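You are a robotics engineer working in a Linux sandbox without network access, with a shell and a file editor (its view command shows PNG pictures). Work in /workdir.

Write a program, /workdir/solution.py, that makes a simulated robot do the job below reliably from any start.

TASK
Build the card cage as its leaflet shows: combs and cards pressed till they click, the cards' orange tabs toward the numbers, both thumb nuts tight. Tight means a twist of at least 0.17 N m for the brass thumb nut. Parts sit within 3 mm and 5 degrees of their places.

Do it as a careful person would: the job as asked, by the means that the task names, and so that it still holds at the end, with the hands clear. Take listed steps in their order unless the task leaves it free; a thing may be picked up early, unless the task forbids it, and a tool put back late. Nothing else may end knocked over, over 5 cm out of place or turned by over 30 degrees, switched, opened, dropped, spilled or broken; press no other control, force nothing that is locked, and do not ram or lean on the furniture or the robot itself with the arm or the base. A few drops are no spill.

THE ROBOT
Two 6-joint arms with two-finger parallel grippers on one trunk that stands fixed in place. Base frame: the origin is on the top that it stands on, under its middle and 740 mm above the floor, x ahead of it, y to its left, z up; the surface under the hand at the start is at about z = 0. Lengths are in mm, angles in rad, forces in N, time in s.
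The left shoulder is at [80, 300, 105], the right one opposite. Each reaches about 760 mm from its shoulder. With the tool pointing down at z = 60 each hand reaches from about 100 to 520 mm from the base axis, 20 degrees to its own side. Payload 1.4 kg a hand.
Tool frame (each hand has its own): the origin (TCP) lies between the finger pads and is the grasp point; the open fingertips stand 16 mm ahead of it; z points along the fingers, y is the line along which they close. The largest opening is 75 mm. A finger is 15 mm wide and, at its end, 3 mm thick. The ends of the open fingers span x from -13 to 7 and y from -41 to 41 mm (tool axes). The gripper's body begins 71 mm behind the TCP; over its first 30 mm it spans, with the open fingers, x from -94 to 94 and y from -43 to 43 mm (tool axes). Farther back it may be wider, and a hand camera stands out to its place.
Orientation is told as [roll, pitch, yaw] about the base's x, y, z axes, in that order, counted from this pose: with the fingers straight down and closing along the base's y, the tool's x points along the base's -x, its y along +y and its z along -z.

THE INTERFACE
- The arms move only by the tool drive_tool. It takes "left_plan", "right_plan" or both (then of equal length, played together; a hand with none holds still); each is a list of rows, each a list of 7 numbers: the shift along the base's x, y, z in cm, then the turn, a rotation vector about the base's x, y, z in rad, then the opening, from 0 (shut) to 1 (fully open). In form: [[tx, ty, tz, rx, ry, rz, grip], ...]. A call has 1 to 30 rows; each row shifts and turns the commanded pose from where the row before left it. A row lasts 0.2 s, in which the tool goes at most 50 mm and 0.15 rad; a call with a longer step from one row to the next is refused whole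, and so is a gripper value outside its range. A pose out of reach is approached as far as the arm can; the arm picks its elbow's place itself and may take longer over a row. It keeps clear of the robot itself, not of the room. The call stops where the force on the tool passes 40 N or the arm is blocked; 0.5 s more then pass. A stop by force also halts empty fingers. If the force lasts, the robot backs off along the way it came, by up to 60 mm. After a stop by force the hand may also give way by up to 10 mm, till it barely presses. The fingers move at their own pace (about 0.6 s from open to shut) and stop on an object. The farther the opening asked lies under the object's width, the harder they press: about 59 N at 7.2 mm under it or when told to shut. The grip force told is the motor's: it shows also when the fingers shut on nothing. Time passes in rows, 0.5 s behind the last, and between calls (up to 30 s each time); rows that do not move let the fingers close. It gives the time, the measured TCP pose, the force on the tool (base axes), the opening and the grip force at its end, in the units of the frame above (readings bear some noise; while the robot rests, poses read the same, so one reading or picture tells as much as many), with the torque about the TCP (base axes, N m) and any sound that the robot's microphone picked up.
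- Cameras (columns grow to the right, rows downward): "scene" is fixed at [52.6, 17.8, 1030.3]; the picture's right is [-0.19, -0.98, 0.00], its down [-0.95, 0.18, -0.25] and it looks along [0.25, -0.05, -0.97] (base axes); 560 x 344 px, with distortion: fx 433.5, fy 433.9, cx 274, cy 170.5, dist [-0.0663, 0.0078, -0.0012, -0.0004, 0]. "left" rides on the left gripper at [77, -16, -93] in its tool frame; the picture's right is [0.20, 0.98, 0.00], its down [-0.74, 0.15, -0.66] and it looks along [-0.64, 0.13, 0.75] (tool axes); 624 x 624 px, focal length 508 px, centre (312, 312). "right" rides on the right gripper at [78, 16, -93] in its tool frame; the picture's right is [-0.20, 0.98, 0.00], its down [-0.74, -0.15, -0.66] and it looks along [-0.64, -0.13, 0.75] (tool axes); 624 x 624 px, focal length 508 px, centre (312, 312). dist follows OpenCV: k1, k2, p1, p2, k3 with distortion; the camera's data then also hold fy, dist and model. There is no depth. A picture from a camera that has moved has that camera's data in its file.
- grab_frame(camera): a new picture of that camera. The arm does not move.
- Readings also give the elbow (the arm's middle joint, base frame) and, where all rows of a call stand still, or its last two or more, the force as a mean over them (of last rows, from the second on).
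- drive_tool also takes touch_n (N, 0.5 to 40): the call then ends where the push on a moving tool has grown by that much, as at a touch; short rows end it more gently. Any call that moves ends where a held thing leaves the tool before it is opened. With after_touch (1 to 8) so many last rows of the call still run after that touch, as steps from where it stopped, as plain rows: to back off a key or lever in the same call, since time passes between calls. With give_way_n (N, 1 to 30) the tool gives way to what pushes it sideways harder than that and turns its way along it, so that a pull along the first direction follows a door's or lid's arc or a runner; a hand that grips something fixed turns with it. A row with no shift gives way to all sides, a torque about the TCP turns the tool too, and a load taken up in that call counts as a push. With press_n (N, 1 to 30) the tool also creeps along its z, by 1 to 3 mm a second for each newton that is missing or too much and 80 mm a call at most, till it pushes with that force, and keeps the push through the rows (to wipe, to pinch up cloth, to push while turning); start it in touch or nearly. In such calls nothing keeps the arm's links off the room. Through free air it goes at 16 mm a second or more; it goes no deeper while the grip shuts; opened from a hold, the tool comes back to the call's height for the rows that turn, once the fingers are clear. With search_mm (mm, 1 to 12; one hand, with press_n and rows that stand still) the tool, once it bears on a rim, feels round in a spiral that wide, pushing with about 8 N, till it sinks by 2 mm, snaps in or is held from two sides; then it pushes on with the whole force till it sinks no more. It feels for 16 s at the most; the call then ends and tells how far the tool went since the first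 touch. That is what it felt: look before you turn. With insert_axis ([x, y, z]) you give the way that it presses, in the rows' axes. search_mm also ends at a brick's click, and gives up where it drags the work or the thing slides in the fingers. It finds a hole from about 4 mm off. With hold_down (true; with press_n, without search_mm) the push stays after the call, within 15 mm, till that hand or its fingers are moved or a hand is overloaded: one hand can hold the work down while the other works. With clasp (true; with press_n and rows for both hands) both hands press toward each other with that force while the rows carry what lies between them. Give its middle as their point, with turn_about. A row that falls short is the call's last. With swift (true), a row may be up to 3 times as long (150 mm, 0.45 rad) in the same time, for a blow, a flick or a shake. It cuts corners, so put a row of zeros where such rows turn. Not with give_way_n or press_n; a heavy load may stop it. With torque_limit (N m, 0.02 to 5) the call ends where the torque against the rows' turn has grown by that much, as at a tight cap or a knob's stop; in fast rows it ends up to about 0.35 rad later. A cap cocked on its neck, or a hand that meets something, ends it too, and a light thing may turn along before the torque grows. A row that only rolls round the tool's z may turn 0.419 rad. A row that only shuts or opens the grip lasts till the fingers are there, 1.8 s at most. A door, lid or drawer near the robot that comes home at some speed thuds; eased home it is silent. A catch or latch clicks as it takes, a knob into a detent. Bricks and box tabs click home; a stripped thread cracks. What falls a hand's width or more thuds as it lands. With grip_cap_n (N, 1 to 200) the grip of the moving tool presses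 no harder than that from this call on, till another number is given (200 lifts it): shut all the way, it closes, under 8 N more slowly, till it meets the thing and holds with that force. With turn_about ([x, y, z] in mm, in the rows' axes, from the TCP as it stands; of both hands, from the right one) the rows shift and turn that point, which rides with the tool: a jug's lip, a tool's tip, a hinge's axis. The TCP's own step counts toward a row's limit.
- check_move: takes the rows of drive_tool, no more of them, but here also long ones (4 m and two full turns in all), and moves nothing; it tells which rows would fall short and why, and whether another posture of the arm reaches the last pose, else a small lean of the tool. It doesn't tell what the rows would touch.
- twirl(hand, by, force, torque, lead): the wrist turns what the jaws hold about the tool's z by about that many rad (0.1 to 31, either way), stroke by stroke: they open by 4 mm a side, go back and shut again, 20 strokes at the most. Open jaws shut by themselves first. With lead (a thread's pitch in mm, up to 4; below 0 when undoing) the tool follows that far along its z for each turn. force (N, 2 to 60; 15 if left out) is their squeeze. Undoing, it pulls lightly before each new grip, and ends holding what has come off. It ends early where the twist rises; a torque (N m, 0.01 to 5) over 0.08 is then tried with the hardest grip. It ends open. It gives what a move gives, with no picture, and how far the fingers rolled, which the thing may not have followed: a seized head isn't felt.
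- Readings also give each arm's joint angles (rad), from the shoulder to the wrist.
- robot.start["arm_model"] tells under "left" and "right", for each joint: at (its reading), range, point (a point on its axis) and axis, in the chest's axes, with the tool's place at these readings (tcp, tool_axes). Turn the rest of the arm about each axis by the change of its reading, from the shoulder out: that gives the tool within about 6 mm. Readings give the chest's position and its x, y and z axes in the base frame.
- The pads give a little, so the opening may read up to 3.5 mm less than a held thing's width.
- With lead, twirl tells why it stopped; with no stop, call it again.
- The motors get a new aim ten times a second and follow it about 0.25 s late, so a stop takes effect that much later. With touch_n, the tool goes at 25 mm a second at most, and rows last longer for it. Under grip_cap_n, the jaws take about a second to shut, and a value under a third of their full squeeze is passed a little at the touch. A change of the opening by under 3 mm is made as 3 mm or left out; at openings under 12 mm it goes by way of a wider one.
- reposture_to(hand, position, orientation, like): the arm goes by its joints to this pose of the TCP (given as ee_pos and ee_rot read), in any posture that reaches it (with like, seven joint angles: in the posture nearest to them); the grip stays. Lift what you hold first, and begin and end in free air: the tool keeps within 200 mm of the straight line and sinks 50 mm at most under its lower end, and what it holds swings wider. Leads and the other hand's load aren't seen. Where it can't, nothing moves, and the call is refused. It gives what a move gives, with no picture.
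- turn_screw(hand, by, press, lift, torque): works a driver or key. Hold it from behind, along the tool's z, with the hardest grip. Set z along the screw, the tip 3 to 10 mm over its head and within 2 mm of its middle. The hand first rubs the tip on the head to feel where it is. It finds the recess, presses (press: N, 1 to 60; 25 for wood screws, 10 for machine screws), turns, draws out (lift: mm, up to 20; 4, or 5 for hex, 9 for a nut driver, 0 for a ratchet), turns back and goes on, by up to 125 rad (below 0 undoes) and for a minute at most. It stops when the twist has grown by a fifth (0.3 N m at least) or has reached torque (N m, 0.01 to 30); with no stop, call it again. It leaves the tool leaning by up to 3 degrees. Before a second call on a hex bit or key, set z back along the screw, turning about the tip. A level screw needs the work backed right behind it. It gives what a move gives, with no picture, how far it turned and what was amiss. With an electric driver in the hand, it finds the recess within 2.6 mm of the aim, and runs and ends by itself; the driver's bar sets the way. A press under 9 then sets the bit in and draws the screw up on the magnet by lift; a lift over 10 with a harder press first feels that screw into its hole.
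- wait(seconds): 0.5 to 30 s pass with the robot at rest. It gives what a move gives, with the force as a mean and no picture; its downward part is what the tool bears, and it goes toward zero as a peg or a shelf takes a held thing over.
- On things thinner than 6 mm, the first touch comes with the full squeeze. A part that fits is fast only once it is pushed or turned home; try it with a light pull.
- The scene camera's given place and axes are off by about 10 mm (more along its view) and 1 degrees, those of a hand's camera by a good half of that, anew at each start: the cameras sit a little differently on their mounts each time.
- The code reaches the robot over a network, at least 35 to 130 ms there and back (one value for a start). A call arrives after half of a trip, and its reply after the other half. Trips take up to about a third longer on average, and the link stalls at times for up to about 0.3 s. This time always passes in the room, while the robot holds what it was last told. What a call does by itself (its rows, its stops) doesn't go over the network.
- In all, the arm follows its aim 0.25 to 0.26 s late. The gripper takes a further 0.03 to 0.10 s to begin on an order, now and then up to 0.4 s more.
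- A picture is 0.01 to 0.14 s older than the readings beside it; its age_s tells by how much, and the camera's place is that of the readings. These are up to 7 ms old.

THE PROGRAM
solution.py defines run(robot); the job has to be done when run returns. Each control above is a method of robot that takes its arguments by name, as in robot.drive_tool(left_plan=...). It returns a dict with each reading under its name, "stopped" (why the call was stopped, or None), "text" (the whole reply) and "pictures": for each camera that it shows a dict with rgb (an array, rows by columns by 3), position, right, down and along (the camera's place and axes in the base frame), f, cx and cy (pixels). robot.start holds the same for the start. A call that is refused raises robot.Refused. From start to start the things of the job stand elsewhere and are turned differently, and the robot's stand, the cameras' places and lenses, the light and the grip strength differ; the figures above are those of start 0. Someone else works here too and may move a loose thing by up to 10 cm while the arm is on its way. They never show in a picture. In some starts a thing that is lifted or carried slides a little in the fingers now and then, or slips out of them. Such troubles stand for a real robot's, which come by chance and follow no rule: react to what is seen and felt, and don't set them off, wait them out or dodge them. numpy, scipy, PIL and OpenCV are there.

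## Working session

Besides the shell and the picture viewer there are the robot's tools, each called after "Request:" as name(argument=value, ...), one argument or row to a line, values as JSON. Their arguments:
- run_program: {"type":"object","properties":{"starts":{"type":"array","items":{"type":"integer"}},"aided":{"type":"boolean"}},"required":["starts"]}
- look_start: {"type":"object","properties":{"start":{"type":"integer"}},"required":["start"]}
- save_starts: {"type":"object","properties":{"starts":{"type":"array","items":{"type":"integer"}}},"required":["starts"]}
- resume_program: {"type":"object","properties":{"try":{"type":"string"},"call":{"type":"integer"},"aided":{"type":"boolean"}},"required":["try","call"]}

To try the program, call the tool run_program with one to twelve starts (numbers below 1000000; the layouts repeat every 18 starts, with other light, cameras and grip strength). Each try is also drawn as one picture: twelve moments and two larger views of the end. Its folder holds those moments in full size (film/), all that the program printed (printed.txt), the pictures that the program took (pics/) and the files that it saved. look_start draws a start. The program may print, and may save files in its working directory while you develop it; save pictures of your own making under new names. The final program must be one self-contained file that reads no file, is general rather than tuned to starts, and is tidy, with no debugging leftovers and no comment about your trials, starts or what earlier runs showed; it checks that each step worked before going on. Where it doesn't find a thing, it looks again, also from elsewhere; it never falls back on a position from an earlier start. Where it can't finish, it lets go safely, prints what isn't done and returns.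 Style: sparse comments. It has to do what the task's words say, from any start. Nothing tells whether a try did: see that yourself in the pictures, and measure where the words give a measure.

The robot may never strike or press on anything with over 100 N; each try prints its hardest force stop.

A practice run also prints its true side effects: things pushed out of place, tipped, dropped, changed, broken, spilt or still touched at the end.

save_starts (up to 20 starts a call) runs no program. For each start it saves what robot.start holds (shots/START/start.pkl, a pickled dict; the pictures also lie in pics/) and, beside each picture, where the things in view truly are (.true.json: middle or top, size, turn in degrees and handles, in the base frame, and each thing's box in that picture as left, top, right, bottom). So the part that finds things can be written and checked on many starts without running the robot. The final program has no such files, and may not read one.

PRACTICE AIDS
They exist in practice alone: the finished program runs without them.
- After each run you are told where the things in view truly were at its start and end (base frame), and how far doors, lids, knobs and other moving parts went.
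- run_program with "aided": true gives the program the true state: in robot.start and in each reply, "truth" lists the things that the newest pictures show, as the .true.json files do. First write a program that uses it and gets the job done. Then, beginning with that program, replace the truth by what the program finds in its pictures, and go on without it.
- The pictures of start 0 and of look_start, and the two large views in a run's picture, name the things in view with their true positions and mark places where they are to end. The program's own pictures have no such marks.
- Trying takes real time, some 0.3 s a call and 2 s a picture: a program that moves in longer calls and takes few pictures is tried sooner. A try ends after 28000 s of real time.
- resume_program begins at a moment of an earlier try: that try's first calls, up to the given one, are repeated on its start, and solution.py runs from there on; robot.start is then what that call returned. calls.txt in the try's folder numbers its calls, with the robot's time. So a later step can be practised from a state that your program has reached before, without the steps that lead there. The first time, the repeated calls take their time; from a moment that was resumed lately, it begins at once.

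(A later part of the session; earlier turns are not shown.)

Request:
run_program(
  starts=[2,8,3,11],
  aided=true,
)

```text
start 2: the program ran to its end; ended at 1550 s after 1079 calls; force stops 0; side effects: none; picture: runs/033_start2/film.png
truly, at the start (base frame, mm): spacer pillar middle [303.0, -220.0, 38.0], turned -90.0 degrees; spacer pillar middle [303.0, -275.0, 38.0], turned -90.0 degrees; locking bar middle [208.0, -105.0, 12.0], turned -83.0 degrees; guide comb middle [319.0, -31.0, 18.0], turned -86.0 degrees; guide comb middle [275.0, -80.0, 18.0], turned -86.0 degrees; power card middle [418.0, -341.0, 37.0], turned -90.0 degrees; processor card middle [418.0, 129.0, 37.0], turned -90.0 degrees; memory card middle [418.0, 219.0, 37.0], turned -90.0 degrees; memory card middle [418.0, -251.0, 37.0], turned -90.0 degrees; video card middle [288.0, 139.0, 37.0], turned -90.0 degrees; sound card middle [418.0, 174.0, 37.0], turned -90.0 degrees; port card middle [418.0, -296.0, 37.0], turned -90.0 degrees; brass thumb nut middle [425.0, -387.0, 7.0], turned -102.0 degrees; brass thumb nut middle [237.0, -348.0, 7.0], turned -36.0 degrees; scrap tray middle [398.0, 365.0, 11.0], turned -90.0 degrees; steel thumb nut middle [374.0, 524.0, 76.0], turned -90.0 degrees
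truly, at the end (base frame, mm): spacer pillar middle [418.0, 63.0, 46.0], turned -53.0 degrees; spacer pillar middle [418.0, -184.0, 46.0], turned -54.0 degrees; locking bar middle [418.0, -59.0, 84.0], turned -90.0 degrees; guide comb middle [377.0, -60.0, 30.0], turned -90.0 degrees; guide comb middle [459.0, -60.0, 30.0], turned -90.0 degrees; power card middle [418.0, 23.0, 49.0], turned -90.0 degrees; processor card middle [418.0, -4.0, 49.0], turned -90.0 degrees; memory card middle [418.0, -33.0, 49.0], turned -90.0 degrees; memory card middle [418.0, -61.0, 49.0], turned -90.0 degrees; video card middle [418.0, -89.0, 49.0], turned -90.0 degrees; sound card middle [418.0, -117.0, 49.0], turned -90.0 degrees; port card middle [418.0, -145.0, 49.0], turned -90.0 degrees; brass thumb nut middle [418.0, -184.0, 95.0], turned -51.0 degrees; brass thumb nut middle [418.0, 64.0, 95.0], turned 106.0 degrees; scrap tray middle [398.0, 365.0, 11.0], turned -90.0 degrees; steel thumb nut middle [374.0, 524.0, 76.0], turned -90.0 degrees
trying again: the yellow card is not where it was
trying again: the bar has slid in the fingers

start 8: the program ran to its end; ended at 1820 s after 1134 calls; force stops 2, the hardest at 44 N; side effects: none; picture: runs/033_start8/film.png
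truly, at the start (base frame, mm): spacer pillar middle [303.0, -420.0, 38.0], turned -90.0 degrees; spacer pillar middle [303.0, -475.0, 38.0], turned -90.0 degrees; locking bar middle [214.0, -250.0, 13.0], turned -90.0 degrees; guide comb middle [121.0, -495.0, 6.0], turned -27.0 degrees; guide comb middle [295.0, -221.0, 18.0], turned -80.0 degrees; power card middle [418.0, -541.0, 37.0], turned -90.0 degrees; processor card middle [418.0, -71.0, 37.0], turned -90.0 degrees; memory card middle [418.0, 19.0, 37.0], turned -90.0 degrees; memory card middle [418.0, -451.0, 37.0], turned -90.0 degrees; video card middle [288.0, -61.0, 37.0], turned -90.0 degrees; sound card middle [418.0, -26.0, 37.0], turned -90.0 degrees; port card middle [418.0, -496.0, 37.0], turned -90.0 degrees; brass thumb nut middle [139.0, -194.0, 7.0], turned -84.0 degrees; brass thumb nut middle [268.0, -375.0, 7.0], turned -102.0 degrees; steel thumb nut middle [374.0, 324.0, 76.0], turned -90.0 degrees; cooling fan middle [374.0, 380.0, 62.0], turned -90.0 degrees
truly, at the end (base frame, mm): spacer pillar middle [418.0, -136.0, 46.0], turned -47.0 degrees; spacer pillar middle [418.0, -383.0, 46.0], turned -62.0 degrees; locking bar middle [418.0, -260.0, 84.0], turned -90.0 degrees; guide comb middle [459.0, -260.0, 30.0], turned -90.0 degrees; guide comb middle [377.0, -260.0, 30.0], turned -90.0 degrees; power card middle [418.0, -177.0, 49.0], turned -90.0 degrees; processor card middle [418.0, -205.0, 49.0], turned -90.0 degrees; memory card middle [418.0, -261.0, 49.0], turned -90.0 degrees; memory card middle [418.0, -233.0, 49.0], turned -90.0 degrees; video card middle [418.0, -289.0, 49.0], turned -90.0 degrees; sound card middle [418.0, -317.0, 49.0], turned -90.0 degrees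; port card middle [418.0, -345.0, 49.0], turned -90.0 degrees; brass thumb nut middle [418.0, -136.0, 95.0], turned -18.0 degrees; brass thumb nut middle [418.0, -384.0, 95.0], turned -153.0 degrees; steel thumb nut middle [374.0, 324.0, 76.0], turned -90.0 degrees; cooling fan middle [374.0, 380.0, 62.0], turned -90.0 degrees
trying again: stopped on the way: stopped in row 6 (right hand): the held thing left the tool; the commanded pose is now the measured one
trying again: the blue card is not home
trying again: the bar has slid in the fingers

start 3: the program ran to its end; ended at 805 s after 492 calls; force stops 0; side effects: none; picture: runs/033_start3/film.png
truly, at the start (base frame, mm): spacer pillar middle [203.0, -220.0, 38.0], turned -90.0 degrees; spacer pillar middle [203.0, -275.0, 38.0], turned -90.0 degrees; locking bar middle [96.0, -16.0, 12.0], turned -79.0 degrees; guide comb middle [395.0, 163.0, 6.0], turned 93.0 degrees; guide comb middle [155.0, -57.0, 18.0], turned -90.0 degrees; power card middle [318.0, -341.0, 37.0], turned -90.0 degrees; processor card middle [318.0, 129.0, 37.0], turned -90.0 degrees; memory card middle [318.0, 219.0, 37.0], turned -90.0 degrees; memory card middle [318.0, -251.0, 37.0], turned -90.0 degrees; video card middle [188.0, 139.0, 37.0], turned -90.0 degrees; sound card middle [318.0, 174.0, 37.0], turned -90.0 degrees; port card middle [318.0, -296.0, 37.0], turned -90.0 degrees; brass thumb nut middle [411.0, -350.0, 7.0], turned -140.0 degrees; scrap tray middle [298.0, 365.0, 11.0], turned -90.0 degrees; steel thumb nut middle [274.0, 524.0, 76.0], turned -90.0 degrees; leaflet middle [527.0, -60.0, 133.0], turned -90.0 degrees
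truly, at the end (base frame, mm): spacer pillar middle [203.0, -220.0, 38.0], turned -90.0 degrees; spacer pillar middle [203.0, -275.0, 38.0], turned -90.0 degrees; locking bar middle [96.0, -16.0, 12.0], turned -79.0 degrees; guide comb middle [277.0, -60.0, 30.0], turned 90.0 degrees; guide comb middle [359.0, -60.0, 30.0], turned -90.0 degrees; power card middle [318.0, 23.0, 49.0], turned -90.0 degrees; processor card middle [318.0, -5.0, 49.0], turned -90.0 degrees; memory card middle [318.0, -33.0, 49.0], turned -90.0 degrees; memory card middle [318.0, -61.0, 49.0], turned -90.0 degrees; video card middle [318.0, -89.0, 49.0], turned -90.0 degrees; sound card middle [317.0, 147.0, 27.0], turned -94.0 degrees; port card middle [318.0, -296.0, 37.0], turned -90.0 degrees; brass thumb nut middle [411.0, -350.0, 7.0], turned -140.0 degrees; brass thumb nut middle [153.0, -396.0, 7.0], turned 12.0 degrees; scrap tray middle [298.0, 365.0, 11.0], turned -90.0 degrees; steel thumb nut middle [274.0, 524.0, 76.0], turned -90.0 degrees
trying again: the comb is not where it was
trying again: stopped on the way: stopped in row 4 (left hand): the held thing left the tool; the commanded pose is now the measured one
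trying again: no place for the yellow card
trying again: no place for the yellow card
trying again: no place for the yellow card
trying again: no place for the yellow card
trying again: no place for the yellow card
Stopped: no place for the yellow card. Not done: yellow card, white card, pillar, pillar, bar, nut, nut.

start 11: the program ran to its end; ended at 660 s after 359 calls; force stops 1, the hardest at 40 N; side effects: none; picture: runs/033_start11/film.png
truly, at the start (base frame, mm): spacer pillar middle [303.0, -420.0, 38.0], turned -90.0 degrees; spacer pillar middle [303.0, -475.0, 38.0], turned -90.0 degrees; locking bar middle [235.0, -244.0, 10.0], turned -63.0 degrees; guide comb middle [501.0, -186.0, 6.0], turned 91.0 degrees; guide comb middle [162.0, -511.0, 6.0], turned 36.0 degrees; power card middle [418.0, -541.0, 37.0], turned -90.0 degrees; processor card middle [418.0, -71.0, 37.0], turned -90.0 degrees; memory card middle [418.0, 19.0, 37.0], turned -90.0 degrees; memory card middle [418.0, -451.0, 37.0], turned -90.0 degrees; video card middle [288.0, -61.0, 37.0], turned -90.0 degrees; sound card middle [418.0, -26.0, 37.0], turned -90.0 degrees; port card middle [418.0, -496.0, 37.0], turned -90.0 degrees; brass thumb nut middle [302.0, -540.0, 7.0], turned -19.0 degrees; brass thumb nut middle [347.0, -322.0, 7.0], turned -134.0 degrees; steel thumb nut middle [374.0, 324.0, 76.0], turned -90.0 degrees; cooling fan middle [374.0, 380.0, 62.0], turned -90.0 degrees
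truly, at the end (base frame, mm): spacer pillar middle [303.0, -420.0, 38.0], turned -90.0 degrees; spacer pillar middle [303.0, -475.0, 38.0], turned -90.0 degrees; locking bar middle [235.0, -244.0, 10.0], turned -63.0 degrees; guide comb middle [459.0, -260.0, 30.0], turned -90.0 degrees; guide comb middle [377.0, -260.0, 30.0], turned -90.0 degrees; power card middle [418.0, -177.0, 49.0], turned -90.0 degrees; processor card middle [420.0, -205.0, 52.0], turned -90.0 degrees; memory card middle [418.0, 19.0, 37.0], turned -90.0 degrees; memory card middle [418.0, -451.0, 37.0], turned -90.0 degrees; video card middle [288.0, -61.0, 37.0], turned -90.0 degrees; sound card middle [418.0, -26.0, 37.0], turned -90.0 degrees; port card middle [418.0, -496.0, 37.0], turned -90.0 degrees; brass thumb nut middle [302.0, -540.0, 7.0], turned -19.0 degrees; brass thumb nut middle [347.0, -322.0, 7.0], turned -134.0 degrees; open console middle [388.0, 380.0, 42.0], turned -90.0 degrees; scrap tray middle [398.0, 165.0, 11.0], turned -90.0 degrees
trying again: the black card is not where it was
trying again: no place for the black card
trying again: no place for the black card
trying again: no place for the black card
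trying again: no place for the black card
trying again: no place for the black card
Stopped: no place for the black card. Not done: black card, green card, green card, blue card, yellow card, white card, pillar, pillar, bar, nut, nut.
```

```bash
cd /workdir; grep -n "TROUBLE\|PRINT\|real time" runs/033_start11/dev.txt | tail -30; dev/lg 033_start11 "CHECKPOINT 2" | head -120
```

```text
105:real time 255 cpu 78
160:real time 428 cpu 100
216:real time 544 cpu 110
252:real time 602 cpu 114
289:< lose TROUBLE the black card is not where it was
290:< insert TROUBLE the black card is not where it was
291:< fit TROUBLE the black card is not where it was
293:PRINT trying again: the black card is not where it was
311:< set_down TROUBLE no place for the black card
312:< fit TROUBLE no place for the black card
314:PRINT trying again: no place for the black card
317:< set_down TROUBLE no place for the black card
318:< fit TROUBLE no place for the black card
320:PRINT trying again: no place for the black card
323:< set_down TROUBLE no place for the black card
324:< fit TROUBLE no place for the black card
326:PRINT trying again: no place for the black card
329:< set_down TROUBLE no place for the black card
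330:< fit TROUBLE no place for the black card
332:PRINT trying again: no place for the black card
335:< set_down TROUBLE no place for the black card
336:< fit TROUBLE no place for the black card
338:PRINT trying again: no place for the black card
341:< set_down TROUBLE no place for the black card
342:< fit TROUBLE no place for the black card
344:PRINT Stopped: no place for the black card. Not done: black card, green card, green card, blue card, yellow card, white card, pillar, pillar, bar, nut, nut.
345:real time 698 cpu 127
CHECKPOINT 2 call 293 time 554.3
real time 602 cpu 114
> take [293] t=554 real=602 black card [420. -73.  37.] r 0.3 G[-7  0 62] z[ 0.3  0.  -0.9] sp24
  pic 94 [298] right black card 75/86 [-0.3  0.3 -0.5  0.2 -0.6  0.2] cage 
  pic 95 [304] right black card 73/89 [ 0.6  0.1 -0.2 -0.1 -0.3  0.1] cage 
      truth processor card [418.0, -71.0, 37.0] -90.0 1
  pic 96 [312] right black card 71/127 [-3.9 -0.7 -1.   0.2  3.8 -1.1] cage 
< take widths [55.1, 0.5] [420.1 -71.8  69.5]
      truth processor card [421.0, -70.0, 71.0] -90.0 1
> insert [312] t=581 real=621 right 
  pic 97 [315] left black card 124/160 [ 3.1  0.6  1.8 -0.8 -2.9  1.2] cage err [ 1.2  1.6 42.4 -0.8 -2.4  1.5]
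  pic 98 [316] right black card 94/135 [-0.1  0.5  0.1  0.4 -0.1  0.4] cage err [ 1.1  2.  42.6 -0.5 -2.5  1.8]
  pic 99 [321] left black card 105/130 [ 0.3 -0.2  0.1  0.  -0.  -0. ] cage err [ 0.8  0.2 27.5  0.1 -0.1 -0.2]
  pic 100 [322] right black card 84/131 [-0.2 -0.  -0.1  0.1  0.1 -0. ] cage err [ 0.7 -0.1 27.2  0.2  0.1 -0.3]
  pic 101 [327] left black card 59/65 [-0.4 -0.2  0.4  0.  -0.   0. ] cage err [ 0.4 -0.2 10.4 -0.  -0.1 -0. ]
  pic 102 [328] right black card 69/118 [ 0.   0.   0.   0.1  0.  -0. ] cage err [ 0.4 -0.3 10.4  0.  -0.1 -0.1]
> enter [328] t=600 real=645  
   [329] right drive_tool ["touch 5 [-0.2 -0.9 -0.5]
  pic 103 [330] left black card 54/62 [-0.2  0.1 -0.  -0.   0.   0. ] cage err [-2.1 -0.3  5.5 -0.1  0.2  0. ]
  pic 104 [331] right black card 54/88 [-0.2 -0.1 -0.1 -0.   0.1  0.1] cage err [-2.2 -0.3  5.4 -0.1  0.3  0.1]
< enter widths [55.1, 0.5] [ 418.2 -206.2   54.5]
      truth processor card [416.0, -205.0, 56.0] -90.0 0
> press [331] t=602 real=648 right
    push 10 F [-0.7 -1.1 14.5] T [0.03 0.31 0.02] [-3.5 -0.5  3.9 -0.4  0.4  0.2]
    push 16 F [ 1.3  0.  19.7] T [-0.01  0.36  0.01] [-3.4 -2.2  3.2 -0.2  0.2  0. ]
    push 22 F [ 1.8 -1.  20.5] T [ 0.04  0.38 -0.01] [-2.  -1.5  0.9 -0.4  0.2  0.1]
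    push 26 F [ 0.3  0.1 21. ] T [ 0.03 -0.16  0.11] [ 0.9 -2.7 -3.7 -0.7  0.2 -0.1]
    push 30 F [ 1.8 -0.1 27. ] T [ 0.   -0.18  0.  ] [-0.3 -3.5 -8.2 -0.6  0.3 -0. ]
    push 34 F [-2.8  0.9 35.1] T [ 0.02 -0.35 -0.01] [-0.3 -3.5 -9.2 -0.7  0.5  0.1]
   [338] right drive_tool ['stopped in row 5 (right hand): the force on the tool passed its limit at 40 N (the readings are from after the stop); the commanded 
    push 37 F [-5.2 -0.5 14.8] T [-0.07 -0.42 -0.02] [ 7.4  0.2 -1.1 -0.2 -1.7  0.1]
    push 3 F [-0.1 -0.5  1.5] T [ 0.03 -0.06  0.01] [ 7.7  1.   0.6 -0.3 -1.7  0.2]
  pic 105 [343] left black card None cage err [ 7.7  1.   0.6 -0.3 -1.7  0.2]
  pic 106 [344] right black card None cage err [ 7.7  1.   0.6 -0.3 -1.7  0.2]
> lose [344] t=621 real=668 black card [ 427. -205.   50.]
< lose TROUBLE the black card is not where it was
< insert TROUBLE the black card is not where it was
PRINT trying again: the black card is not where it was
> seek [344] t=621 real=668 black card [ 427. -205.   50.]
  pic 107 [347] right cage 215/236 [-0.3  0.3 -0.4 -0.   0.2  0.1]  
  pic 108 [349] right cage 252/302 [-0.8  0.2  0.3 -0.1  0.2  0.1]  
  pic 109 [351] right cage 177/256 [-2.5 -0.5 -0.5 -0.1  0.4 -0. ]  
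  pic 110 [353] right cage 261/329 [ 0.3 -0.4 -0.5 -0.1  0.2  0.1]  
    refine black [ 409. -273.   37.] tilt 0 share 0.21
    refine black [ 430. -296.   37.] tilt 0 share 0.31
    refine black [ 390. -297.   37.] tilt 0 share 0.20
    refine black [ 335. -125.    1.] tilt 90 share 0.08
    refine black [ 402. -147.    1.] tilt 90 share 0.70
    refine black [ 391. -205.    1.] tilt 90 share 0.00
    refine black [ 335. -205.    3.] tilt 90 share 0.08
    refine black [ 391. -125.    3.] tilt 90 share 0.13
    refine black [ 402. -194.    3.] tilt 90 share 0.00
    refine black [ 405. -148.    3.] tilt 90 share 0.55
> set_down [353] t=641 real=685 black card [ 402. -147.    1.] 
< set_down TROUBLE no place for the black card
PRINT trying again: no place for the black card
> set_down [355] t=648 real=689 black card [ 402. -147.    1.] 
< set_down TROUBLE no place for the black card
PRINT trying again: no place for the black card
> set_down [357] t=652 real=692 black card [ 402. -147.    1.] 
< set_down TROUBLE no place for the black card
PRINT trying again: no place for the black card
> set_down [357] t=652 real=693 black card [ 402. -147.    1.] 
< set_down TROUBLE no place for the black card
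PRINT trying again: no place for the black card
> set_down [357] t=652 real=693 black card [ 402. -147.    1.] 
< set_down TROUBLE no place for the black card
PRINT trying again: no place for the black card
> set_down [357] t=652 real=694 black card [ 402. -147.    1.] 
< set_down TROUBLE no place for the black card
PRINT Stopped: no place for the black card. Not done: black card, green card, green card, blue card, yellow card, white card, pillar, pillar, bar, nut, nut.
real time 698 cpu 127
```

```bash
cd /workdir && grep -n "TROUBLE\|real time" runs/033_start3/dev.txt | head -30; dev/lg 033_start3 "CHECKPOINT -1" "CHECKPOINT 0" | head -80; dev/lg 033_start3 "CHECKPOINT 6" | head -60
```

```text
147:real time 338 cpu 99
185:real time 405 cpu 105
195:< lose TROUBLE the comb is not where it was
196:< take TROUBLE the comb is not where it was
197:< fit TROUBLE the comb is not where it was
261:real time 522 cpu 121
296:real time 566 cpu 124
332:real time 614 cpu 127
366:real time 663 cpu 130
402:real time 712 cpu 132
438:real time 768 cpu 135
451:< insert TROUBLE stopped on the way: stopped in row 4 (left hand): the held thing left the tool; the commanded pose is now the measured one
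453:< fit TROUBLE stopped on the way: stopped in row 4 (left hand): the held thing left the tool; the commanded pose is now the measured one
456:< lose TROUBLE the yellow card is not where it was
473:< set_down TROUBLE no place for the yellow card
474:< fit TROUBLE no place for the yellow card
479:< set_down TROUBLE no place for the yellow card
480:< fit TROUBLE no place for the yellow card
485:< set_down TROUBLE no place for the yellow card
486:< fit TROUBLE no place for the yellow card
491:< set_down TROUBLE no place for the yellow card
492:< fit TROUBLE no place for the yellow card
497:< set_down TROUBLE no place for the yellow card
498:< fit TROUBLE no place for the yellow card
503:< set_down TROUBLE no place for the yellow card
504:< fit TROUBLE no place for the yellow card
507:real time 808 cpu 147
CHECKPOINT -1 call 142 time 348.9
real time 338 cpu 99
> take [142] t=349 real=341 comb [149. -59.  18.] r 0.2 G[ 0 -3 35] z[ 0.   0.2 -1. ] sp24
  pic 63 [146] right comb 171/173 [-0.3 -1.5  1.   0.2  0.2 -0.1] cage 
  pic 64 [148] right comb 129/138 [-0.3 -0.1 -0.3  0.1 -0.1  0. ] cage 
      truth guide comb [154.0, -57.0, 18.0] -90.0 0
  pic 65 [155] right comb 70/72 [ 0.6 -0.5  1.6 -0.  -0.3  0.1] cage 
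< take widths [75.0, 11.2] [149.7 -60.   56.3]
      truth guide comb [155.0, -56.0, 56.0] -90.0 0
> insert [155] t=377 real=359 right 
  pic 66 [158] left comb 183/222 [ 1.7 -0.5 -0.  -0.5 -1.   0.1] cage err [ 1.2  1.5 29.7 -0.3 -1.   0.2]
  pic 67 [159] right comb 45/52 [-0.7 -0.3 -0.3  0.1  0.5 -0.1] cage err [ 0.8  1.4 29.6 -0.2 -0.5  0.1]
  pic 68 [164] left comb 166/228 [ 0.4  0.8 -0.2 -0.2 -0.1  0.1] cage err [ 1.1  1.7 15.   0.1  0.   0.2]
  pic 69 [165] right comb 44/48 [-0.2 -0.2 -0.2  0.   0.1 -0. ] cage err [ 0.7  1.7 15.   0.2 -0.1  0.3]
  pic 70 [169] left comb 189/219 [-0.4  0.1 -0.6 -0.1  0.1  0.1] cage err [-0.5  0.1 13.9 -0.1  0.2  0.1]
  pic 71 [170] right comb 47/51 [-0.1 -0.1 -0.1  0.   0.  -0. ] cage err [-0.4 -0.  13.8 -0.1  0.2  0.1]
> enter [170] t=392 real=381  
   [171] right drive_tool ["touch 7 [-1.5 -2.3 -0.6]
  pic 72 [172] left comb 135/184 [ 0.8 -0.1  0.4 -0.  -0.   0. ] cage err [ 0.1 -0.3  1.6  0.1 -0.2 -0.1]
  pic 73 [173] right comb 35/53 [-0.1 -0.  -0.   0.  -0.  -0. ] cage err [ 0.  -0.3  1.6  0.1 -0.3 -0.1]
< enter widths [75.0, 11.2] [353.8 -65.1  30.7]
      truth guide comb [359.0, -60.0, 31.0] -90.0 0
> press [173] t=395 real=386 right
    push 10 F [ 1.1  2.6 14.7] T [-0.23  0.17 -0.1 ] [-1.4 -2.  -0.7 -0.2  0.2 -0.1]
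    push 16 F [-0.3  0.3 13.1] T [-0.02  0.04 -0.01] [-1.4 -1.4 -0.5 -0.2  0.1 -0.1]
   [176] right drive_tool ['heard: snap'] [-0.9 -1.3 22. ]
    push 22 F [-0.9 -1.3 22. ] T [ 0.24 -0.16  0.03] [-3.3 -2.3 -3.6 -0.6  0.8 -0.2]
    push 3 F [-1.5 -1.6 -2.5] T [ 0.29 -0.34  0.03] [-1.6 -0.8  0.1 -0.3  0.4 -0.2]
    push 3 F [1.5 1.6 7.9] T [-0.03  0.    0.01] [-2.2 -1.  -0.6 -0.3  0.3 -0.2]
    push 3 F [-2.2 -0.5 -3.1] T [ 0.05 -0.19 -0.05] [-0.9 -0.6  0.3 -0.1  0.1 -0.2]
    push 3 F [2.8 3.  8.5] T [-0.26  0.26 -0.05] [-2.1 -0.6 -0.6 -0.1  0.2 -0.2]
  pic 74 [184] left comb 138/196 [ 2.2  0.5  0.5  0.  -0.5  0.1] cage err [ 0.  -0.  -0.2 -0.1 -0.3 -0.1]
  pic 75 [185] right comb 130/139 [-0.2 -0.  -0.   0.   0.2 -0. ] cage err [-0.1 -0.1 -0.2 -0.  -0.1 -0.1]
< insert widths [75.0, 24.2] [353.8 -64.8  29. ]
      truth guide comb [359.0, -60.0, 30.0] -90.0 0
CHECKPOINT 0 call 185 time 411.3
CHECKPOINT 6 call 466 time 759.7
real time 768 cpu 135
> take [466] t=760 real=768 yellow card [315. 171.  37.] l 0.5 G[-10   0  62] z[ 0.5  0.  -0.9] sp24
  pic 167 [470] left yellow card 77/88 [ 0.7 -0.  -1.3  0.1 -0.4  0.4]  
  pic 168 [473] left yellow card 78/90 [ 1.4  0.1 -1.1 -0.  -0.4 -0.1]  
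      truth sound card [318.0, 174.0, 37.0] -90.0 1
  pic 169 [480] left yellow card 47/63 [-2.4  0.9 -0.3  0.2  1.8  0.5]  
< take widths [0.6, 13.6] [314.9 171.4  72. ]
      truth sound card [318.0, 174.0, 74.0] -91.0 1
> insert [480] t=778 real=782 left 
   [481] left drive_tool ['stopped in row 4 (left hand): the held thing left the tool; the commanded pose is now the measured one'] [ 0.1  0.5 -2. ]
< insert TROUBLE stopped on the way: stopped in row 4 (left hand): the held thing left the tool; the commanded pose is now the measured one
< insert widths [0.0, 13.6] [338.8 169.7 175.8]
> lose [481] t=780 real=784 yellow card [339. 170. 176.]
< lose TROUBLE the yellow card is not where it was
PRINT trying again: stopped on the way: stopped in row 4 (left hand): the held thing left the tool; the commanded pose is now the measured one
> seek [481] t=780 real=784 yellow card [339. 170. 176.]
  pic 170 [483] left cage 248/270 [-0.5  1.1 -1.1 -0.   0.2  0. ]  
  pic 171 [485] left cage 32/43 [-0.9  1.4 -2.4  0.2  0.1 -0. ]  
  pic 172 [487] left cage None  
  pic 173 [489] left cage 128/146 [-0.5  1.1  0.1  0.1  0.  -0.2]  
  pic 174 [491] left cage None  
    refine yellow [313. 146.  37.] tilt 0 share 0.26
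    refine yellow [301. 114.  37.] tilt 0 share 0.14
    refine yellow [284. 166.  37.] tilt 0 share 0.33
    refine yellow [331. 137.   1.] tilt 90 share 0.65
    refine yellow [321. 126.   3.] tilt 91 share 0.47
    refine yellow [341.  98.   3.] tilt 90 share 0.21
    refine yellow [328. 135.   5.] tilt 88 share 0.70
> set_down [491] t=794 real=799 yellow card [328. 135.   5.] 
< set_down TROUBLE no place for the yellow card
PRINT trying again: no place for the yellow card
> set_down [491] t=794 real=800 yellow card [328. 135.   5.] 
< set_down TROUBLE no place for the yellow card
PRINT trying again: no place for the yellow card
> set_down [491] t=794 real=800 yellow card [328. 135.   5.] 
< set_down TROUBLE no place for the yellow card
PRINT trying again: no place for the yellow card
> set_down [491] t=794 real=801 yellow card [328. 135.   5.] 
< set_down TROUBLE no place for the yellow card
PRINT trying again: no place for the yellow card
> set_down [491] t=794 real=802 yellow card [328. 135.   5.] 
< set_down TROUBLE no place for the yellow card
PRINT trying again: no place for the yellow card
> set_down [491] t=794 real=803 yellow card [328. 135.   5.] 
< set_down TROUBLE no place for the yellow card
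PRINT Stopped: no place for the yellow card. Not done: yellow card, white card, pillar, pillar, bar, nut, nut.
real time 808 cpu 147
```

```bash
cd /workdir && for r in 033_start2 033_start8; do echo == $r; grep -n "TROUBLE\|CHECKPOINT\|stopped in row.*limit" runs/$r/dev.txt | cut -c1-150; tail -1 runs/$r/dev.txt; done
```

```text
== 033_start2
108:CHECKPOINT -1 call 90 time 160.8
145:CHECKPOINT 0 call 138 time 240.1
182:CHECKPOINT 1 call 176 time 281.8
216:CHECKPOINT 2 call 220 time 330.8
250:CHECKPOINT 3 call 262 time 379.8
284:CHECKPOINT 4 call 304 time 429.6
321:CHECKPOINT 5 call 348 time 481.4
355:CHECKPOINT 6 call 392 time 531.1
388:< lose TROUBLE the yellow card is not where it was
389:< insert TROUBLE the yellow card is not where it was
390:< fit TROUBLE the yellow card is not where it was
451:CHECKPOINT 7 call 504 time 676.3
485:CHECKPOINT 8 call 546 time 726.3
520:CHECKPOINT 9 call 590 time 778.1
555:CHECKPOINT 10 call 635 time 830.4
570:< insert TROUBLE the bar has slid in the fingers
573:< fit TROUBLE the bar has slid in the fingers
614:CHECKPOINT 11 call 715 time 935.7
661:CHECKPOINT 12 call 898 time 1253.4
724:CHECKPOINT 13 call 1078 time 1546.3
real time 1589 cpu 155
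== 033_start8
111:CHECKPOINT -1 call 103 time 222.9
165:CHECKPOINT 0 call 185 time 369.3
179:< insert TROUBLE stopped on the way: stopped in row 6 (right hand): the held thing left the tool; the commanded pose is now the measured one
183:< fit TROUBLE stopped on the way: stopped in row 6 (right hand): the held thing left the tool; the commanded pose is now the measured one
186:< lose TROUBLE the comb is not where it was
263:CHECKPOINT 1 call 285 time 529.8
298:CHECKPOINT 2 call 332 time 587.4
332:CHECKPOINT 3 call 375 time 640.0
365:CHECKPOINT 4 call 412 time 688.5
404:CHECKPOINT 5 call 463 time 747.3
437:   [505] right drive_tool ['stopped in row 4 (right hand): the force on the tool passed its limit at 41 N (the readings are from after the stop); 
459:   [534] right drive_tool ['stopped in row 2 (right hand): the force on the tool passed its limit at 44 N (the readings are from after the stop); 
463:< fit TROUBLE the blue card is not home
500:CHECKPOINT 6 call 578 time 893.7
538:CHECKPOINT 7 call 628 time 952.4
572:CHECKPOINT 8 call 668 time 1003.3
607:CHECKPOINT 9 call 711 time 1062.8
640:CHECKPOINT 10 call 749 time 1114.8
655:< insert TROUBLE the bar has slid in the fingers
658:< fit TROUBLE the bar has slid in the fingers
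701:CHECKPOINT 11 call 838 time 1252.0
746:CHECKPOINT 12 call 995 time 1547.6
791:CHECKPOINT 13 call 1133 time 1817.9
real time 1787 cpu 178
```

```bash
cd /workdir && dev/lg 033_start2 "CHECKPOINT 6" "CHECKPOINT 7" | head -100;  dev/lg 033_start2 "CHECKPOINT 10" "CHECKPOINT 11" | head -60
```

```text
CHECKPOINT 6 call 392 time 531.1
real time 592 cpu 103
> take [392] t=531 real=593 yellow card [430. 169.  36.] l 1.0 G[-13   0  61] z[ 0.7  0.  -0.7] sp24
  pic 132 [396] left yellow card 51/67 [ 1.1 -0.7 -1.1  0.3  0.1  0.9]  
  pic 133 [399] left yellow card 26/42 [ 0.6 -1.1 -0.7 -0.1 -0.1 -0. ]  
      truth sound card [418.0, 174.0, 37.0] -90.0 1
  pic 134 [407] left yellow card 50/59 [-0.8 -0.1  0.6  0.3 -0.4 -0.2]  
< take widths [0.8, 13.7] [431.2 165.3  72.1]
      truth sound card [419.0, 173.0, 73.0] -90.0 1
> insert [407] t=550 real=606 left 
  pic 135 [410] right yellow card 52/60 [ 0.7  0.6 -1.6  0.2  0.6  0.1] cage err [ 2.7  1.8 37.7 -0.   0.4 -0.1]
  pic 136 [411] left yellow card 54/64 [-1.4 -0.   0.4 -0.   0.1  0.1] cage err [ 2.2  1.9 37.6 -0.   0.6 -0.1]
  pic 137 [416] right yellow card 50/66 [-1.   0.4 -0.8 -0.1  0.  -0.1] cage err [-0.8  0.4 27.6 -0.2 -0.2 -0.1]
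  pic 138 [417] left yellow card 54/68 [ 0.2  0.1 -0.2  0.   0.1  0. ] cage err [-0.1  0.8 26.6 -0.1 -0.  -0.2]
  pic 139 [422] right yellow card 58/61 [-0.8  0.6 -0.5  0.  -0.1 -0.1] cage err [-0.4  0.   9.2 -0.3 -0.3  0.1]
  pic 140 [423] left yellow card 30/39 [ 0.1 -0.1  0.1 -0.  -0.   0. ] cage err [ 0.1  0.2  8.6 -0.2 -0.2 -0. ]
> enter [423] t=567 real=627  
   [424] left drive_tool ["touch 5 [-1.2  1.2 -0.8]
  pic 141 [425] right yellow card 38/42 [-0.3  0.1 -0.2  0.  -0.  -0.1] cage err [ 1.3  0.3  4.7 -0.  -0.3 -0.3]
  pic 142 [426] left yellow card 35/44 [ 0.2 -0.  -0.1  0.   0.  -0. ] cage err [ 0.9 -0.1  4.9 -0.  -0.2 -0.5]
< enter widths [0.8, 13.7] [ 424.4 -123.4   54. ]
      truth sound card [419.0, -117.0, 55.0] -90.0 1
> press [426] t=569 real=631 left
    push 10 F [-3.3  1.3 11.8] T [-0.02 -0.15 -0.03] [-0.7  0.2  1.9  0.4  0.3 -0.6]
    push 16 F [-3.6 -0.8 19.4] T [-0.08 -0.24  0.1 ] [-2.3  2.  -0.7  1.2  0.  -0.7]
    push 3 F [ 4.5 -2.5 -1.4] T [-0.04 -0.18 -0.02] [-3.9 -2.1  5.4 -0.1 -0.2 -0.3]
    push 3 F [-1.3  2.7  1.2] T [-0.01 -0.08  0.01] [-4.2 -1.9  5.  -0.1  0.2 -0.3]
  pic 143 [434] right yellow card None cage err [-4.2 -1.9  5.  -0.1  0.2 -0.3]
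  pic 144 [435] left yellow card None cage err [-4.2 -1.9  5.  -0.1  0.2 -0.3]
> lose [435] t=580 real=643 yellow card [ 420. -125.   54.]
< lose TROUBLE the yellow card is not where it was
< insert TROUBLE the yellow card is not where it was
PRINT trying again: the yellow card is not where it was
> seek [435] t=580 real=643 yellow card [ 420. -125.   54.]
  pic 145 [438] left cage 252/314 [-0.3 -1.1 -0.3 -0.1  0.1 -0.1]  
  pic 146 [440] left cage 215/243 [-2.5  0.3 -1.7  0.   0.3 -0.1]  
  pic 147 [442] left cage 131/167 [ 0.3  0.4 -0.6 -0.  -0.  -0.1]  
  pic 148 [444] left cage 140/241 [ 0.5  0.3 -1.7  0.  -0.1 -0. ]  
  pic 149 [447] right cage 150/175 [ 0.3 -0.6  0.1 -0.1 -0.1  0. ]  
  pic 150 [449] right cage 100/152 [ 1.3 -2.5 -0.8 -0.2 -0.  -0.1]  
    refine yellow [ 444. -135.   38.] tilt 3 share 0.31
    refine yellow [ 410. -132.   37.] tilt 0 share 0.20
    refine yellow [330.   3.   1.] tilt 90 share 0.22
    refine yellow [362. -17.   1.] tilt 90 share 0.01
    refine yellow [419.  42.   1.] tilt 90 share 0.37
    refine yellow [409.   3.   3.] tilt 90 share 0.00
    refine yellow [322.  42.   3.] tilt 90 share 0.07
    refine yellow [419.  38.   3.] tilt 90 share 0.03
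    refine yellow [419.  42.   3.] tilt 90 share 0.21
  pic 151 [451] right cage 173/192 [ 0.6 -1.  -0.5 -0.1 -0.  -0.1]  
  pic 152 [453] right cage 168/246 [-1.1 -0.  -1.1 -0.1  0.1  0.1]  
  pic 153 [455] right cage 152/244 [ 0.2 -0.1  0.1  0.1  0.1 -0.1]  
  pic 154 [457] right cage 137/152 [-1.1  2.3 -0.1  0.1  0.   0.1]  
  pic 155 [459] right cage None  
  pic 156 [461] right cage 179/191 [-0.3 -1.3 -1.4 -0.   0.1 -0.2]  
    refine yellow [ 437. -133.   38.] tilt 2 share 0.42
    refine yellow [409.   3.   3.] tilt 90 share 0.00
    refine yellow [322.  42.   3.] tilt 90 share 0.09
    refine yellow [ 433. -121.   39.] tilt 3 share 0.47
> take [461] t=632 real=687 yellow card [ 433. -121.   39.] r 0.7 G[-7  0 62] z[ 0.3  0.  -0.9] sp8
  pic 157 [464] right yellow card 33/58 [ 6.2 -6.8  1.8 -0.5  2.1  1.5] cage err [13.4 -4.1 -8.7 -0.3  5.3 -0. ]
  pic 158 [470] right yellow card 38/60 [ 1.3 -0.4  0.6 -0.2  0.6  0.7] cage err [14.6 -4.3 -8.2 -0.6  5.9  0.6]
      truth sound card [423.0, -118.0, 54.0] -90.0 10
  pic 159 [478] right yellow card 87/122 [-9.4  1.  -0.5  1.  -0.2  0.2] cage err [ 6.4 -1.4 31.1  0.6  5.4  1.1]
< take widths [13.7, 3.4] [ 432.9 -125.    80.1]
      truth sound card [424.0, -117.0, 94.0] -90.0 10
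> insert [478] t=651 real=703 right 
  pic 160 [481] left yellow card 103/131 [-7.1  1.8 13.1  1.2  4.8 -0.6] cage err [-10.   -0.   48.3   0.9   5.7  -0.4]
  pic 161 [482] right yellow card 91/119 [-0.3  0.3 -0.4  0.3 -0.  -0.3] cage err [-10.2  -0.1  47.7   1.3   5.7  -0.6]
  pic 162 [487] left yellow card 63/63 [-0.6  0.6  0.1 -0.   0.1  0. ] cage err [-0.2 -0.3 26.9 -0.2  0.1  0.1]
  pic 163 [488] right yellow card 90/119 [ 0.   0.  -0.   0.1 -0.  -0. ] cage err [-0.2  0.1 27.3 -0.1  0.1  0.2]
  pic 164 [492] left yellow card 40/43 [-0.3  0.1  0.4 -0.   0.   0. ] cage err [-0.1  0.1  9.5  0.  -0.1 -0.2]
  pic 165 [493] right yellow card 69/100 [ 0.1 -0.  -0.1  0.   0.1  0. ]  err [-0.1  0.1  9.5  0.  -0.  -0.2]
> enter [493] t=665 real=722  
   [494] right drive_tool ["touch 5 [-1.1 -0.4 -0.4]
  pic 166 [495] left yellow card 34/37 [ 0.2  0.4 -0.  -0.   0.   0. ] cage err [ 0.5 -0.4  3.4  0.  -0.  -0.1]
  pic 167 [496] right yellow card 44/73 [ 0.1  0.  -0.1  0.1 -0.   0. ] cage err [ 0.4 -0.1  3.6  0.1 -0.   0. ]
< enter widths [13.7, 3.4] [ 423.9 -123.4   52.6]
      truth sound card [418.0, -117.0, 54.0] -90.0 0
> press [496] t=667 real=725 right
    push 10 F [ 0.9 -0.4 11.3] T [0.02 0.14 0.01] [-0.5 -0.6  0.9 -0.   0.5 -0. ]
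   [498] right drive_tool ['heard: snap'] [ 1.3  1.6 10.8]
    push 16 F [ 1.3  1.6 10.8] T [ 0.04  0.04 -0.01] [-0.5 -1.2 -2.2 -0.1  0.5  0.1]
    push 3 F [1.3 0.5 2.1] T [-0.05  0.01 -0.02] [-0.4  0.3 -1.3 -0.2  0.7  0.2]
  pic 168 [503] left yellow card 57/63 [ 0.9  0.1  0.1 -0.  -0.2 -0.2] cage err [ 0.5  0.4 -1.2 -0.2  0.5 -0. ]
  pic 169 [504] right yellow card 55/78 [-0.1 -0.3 -0.6  0.5  0.1 -0.1] cage err [ 0.4  0.1 -1.8  0.3  0.6 -0.1]
< insert widths [13.7, 13.3] [ 424.3 -123.3   47.2]
      truth sound card [418.0, -117.0, 49.0] -90.0 0
CHECKPOINT 7 call 504 time 676.3
CHECKPOINT 10 call 635 time 830.4
real time 909 cpu 130
> take [635] t=830 real=909 bar [ 213. -108.    7.] r 0.4 G[  0 -19  19] z[ 0.   0.3 -0.9] sp24
  pic 215 [639] right bar 152/160 [ 2.8  8.  -2.   1.2 -1.3  0.5] cage 
  pic 216 [643] right bar 153/159 [ 0.4  3.3 -0.2 -0.1 -0.3 -0.1]  
      truth locking bar [209.0, -105.0, 12.0] -83.0 3
  pic 217 [653] right bar 86/86 [ 1.9  0.7  1.6  0.1 -1.4  0.5] cage 
< take widths [26.6, 19.4] [ 216.2 -100.    44.8]
      truth locking bar [209.0, -107.0, 50.0] -83.0 5
> insert [653] t=855 real=926 right 
  pic 218 [656] left bar 130/150 [ 0.2 -8.5  3.3 -1.4  3.8 -0.8] cage err [  0.7 -10.6  34.6  -1.8   3.9  -1.2]
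  pic 219 [657] right bar 55/72 [-1.5  0.3  0.9  0.1  0.6  0.2]  err [ -0.4 -10.3  35.4  -1.7   4.5  -1. ]
< insert TROUBLE the bar has slid in the fingers
< insert widths [26.6, 19.4] [424.9 -76.7 119.4]
      truth locking bar [417.0, -69.0, 121.0] -91.0 5
PRINT trying again: the bar has slid in the fingers
> hand_over [657] t=861 real=935 bar [425. -77. 119.]  l 0.0 G[  0  39 -10] z[0.  0.2 1. ] sp20
  pic 220 [660] right bar None  
  pic 221 [661] right bar 18/18 [ 0.3 -0.5  0.4  0.3 -0.3 -0.6]  
  pic 222 [664] left bar 49/49 [ 3.1  0.6  0.3 -0.1  0.1  0.2]  
  pic 223 [669] left bar 49/49 [ 2.2 -1.5  0.7  0.3  0.   0.3]  
      truth locking bar [314.0, -75.0, 319.0] 177.0 89
  pic 224 [678] left bar 24/24 [ 0.1 -1.8 -0.4  0.1 -0.2  0.7]  
< hand_over widths [19.0, 40.7] [327.5 -81.7 318.6]
      truth locking bar [314.0, -75.0, 318.0] 177.0 90
> hand_over [678] t=891 real=964 bar [328. -82. 319.]  r 0.9 G[  0 -19  19] z[ 0.   0.3 -0.9] sp20
  pic 225 [680] left bar 34/34 [ 0.2 -0.4  0.1 -0.1  0.   0.1]  
  pic 226 [683] right bar 95/96 [-2.7  3.5  0.6 -0.1  0.1  0.2]  
  pic 227 [687] right bar 67/70 [-0.   0.2  0.6  0.   0.2 -0.1]  
      truth locking bar [251.0, -4.0, 266.0] -172.0 82
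  pic 228 [695] right bar 19/19 [ 0.4 -0.8 -0.4 -0.4 -0.3 -0.1]  
< hand_over widths [40.3, 19.0] [268.3  -8.5 269.6]
      truth locking bar [251.0, -3.0, 265.0] -171.0 82
> insert [695] t=912 real=985 right 
  pic 229 [698] left bar 131/151 [-0.3 -9.7 -3.7  0.7  0.9 -0.7] cage err [-0.5 -9.7 29.8  1.2  1.  -0.4]
  pic 230 [699] right bar 52/69 [ 0.6  0.  -3.2  0.4 -0.6  0.8]  err [ 0.6 -9.7 28.8  1.6  0.5  0.3]
  pic 231 [704] left bar 146/168 [ 0.1  0.2  0.5 -0.3  0.  -0. ] cage err [-0.4  0.8 22.  -0.1 -0.1 -0. ]
  pic 232 [705] right bar 55/74 [ 0.1  0.1 -0.4  0.1 -0.1  0. ]  err [-0.3  0.8 21.9 -0.1 -0.1 -0. ]
> enter [705] t=925 real=1000  
  pic 233 [707] left bar 140/161 [-0.2  0.3  0.3  0.  -0.  -0.1] cage err [ 0.8 -0.5 -1.1 -0.2 -0.5 -0.2]
  pic 234 [708] right bar 55/69 [ 0.1  0.  -0.1  0.1 -0.1 -0.2]  err [ 0.9 -0.6 -1.1 -0.2 -0.5 -0.2]
< enter widths [40.3, 19.0] [425.8 -67.1  82.8]
      truth locking bar [417.0, -60.0, 85.0] -90.0 1
    push 7 F [0.4 0.6 9.2] T [-0.05  0.13  0.03] [ 0.8 -1.4 -3.  -0.1 -0.5 -0.3]
    push 3 F [-2.1 -1.  -1.1] T [-0.01  0.    0.02] [ 1.6  0.2 -2.2 -0.1 -0.4 -0.1]
  pic 235 [714] left bar 149/173 [ 0.5 -0.3  0.3 -0.2  0.4 -0.2] cage err [ 2.  -0.1 -1.9 -0.3 -0.  -0.4]
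  pic 236 [715] right bar 80/87 [-1.2  0.7  1.8  0.3  0.4  0.1]  err [ 1.3  0.1 -1.2 -0.1  0.3 -0.2]
< insert widths [40.3, 31.9] [426.3 -66.4  82.8]
      truth locking bar [418.0, -59.0, 84.0] -90.0 0
CHECKPOINT 11 call 715 time 935.7
```

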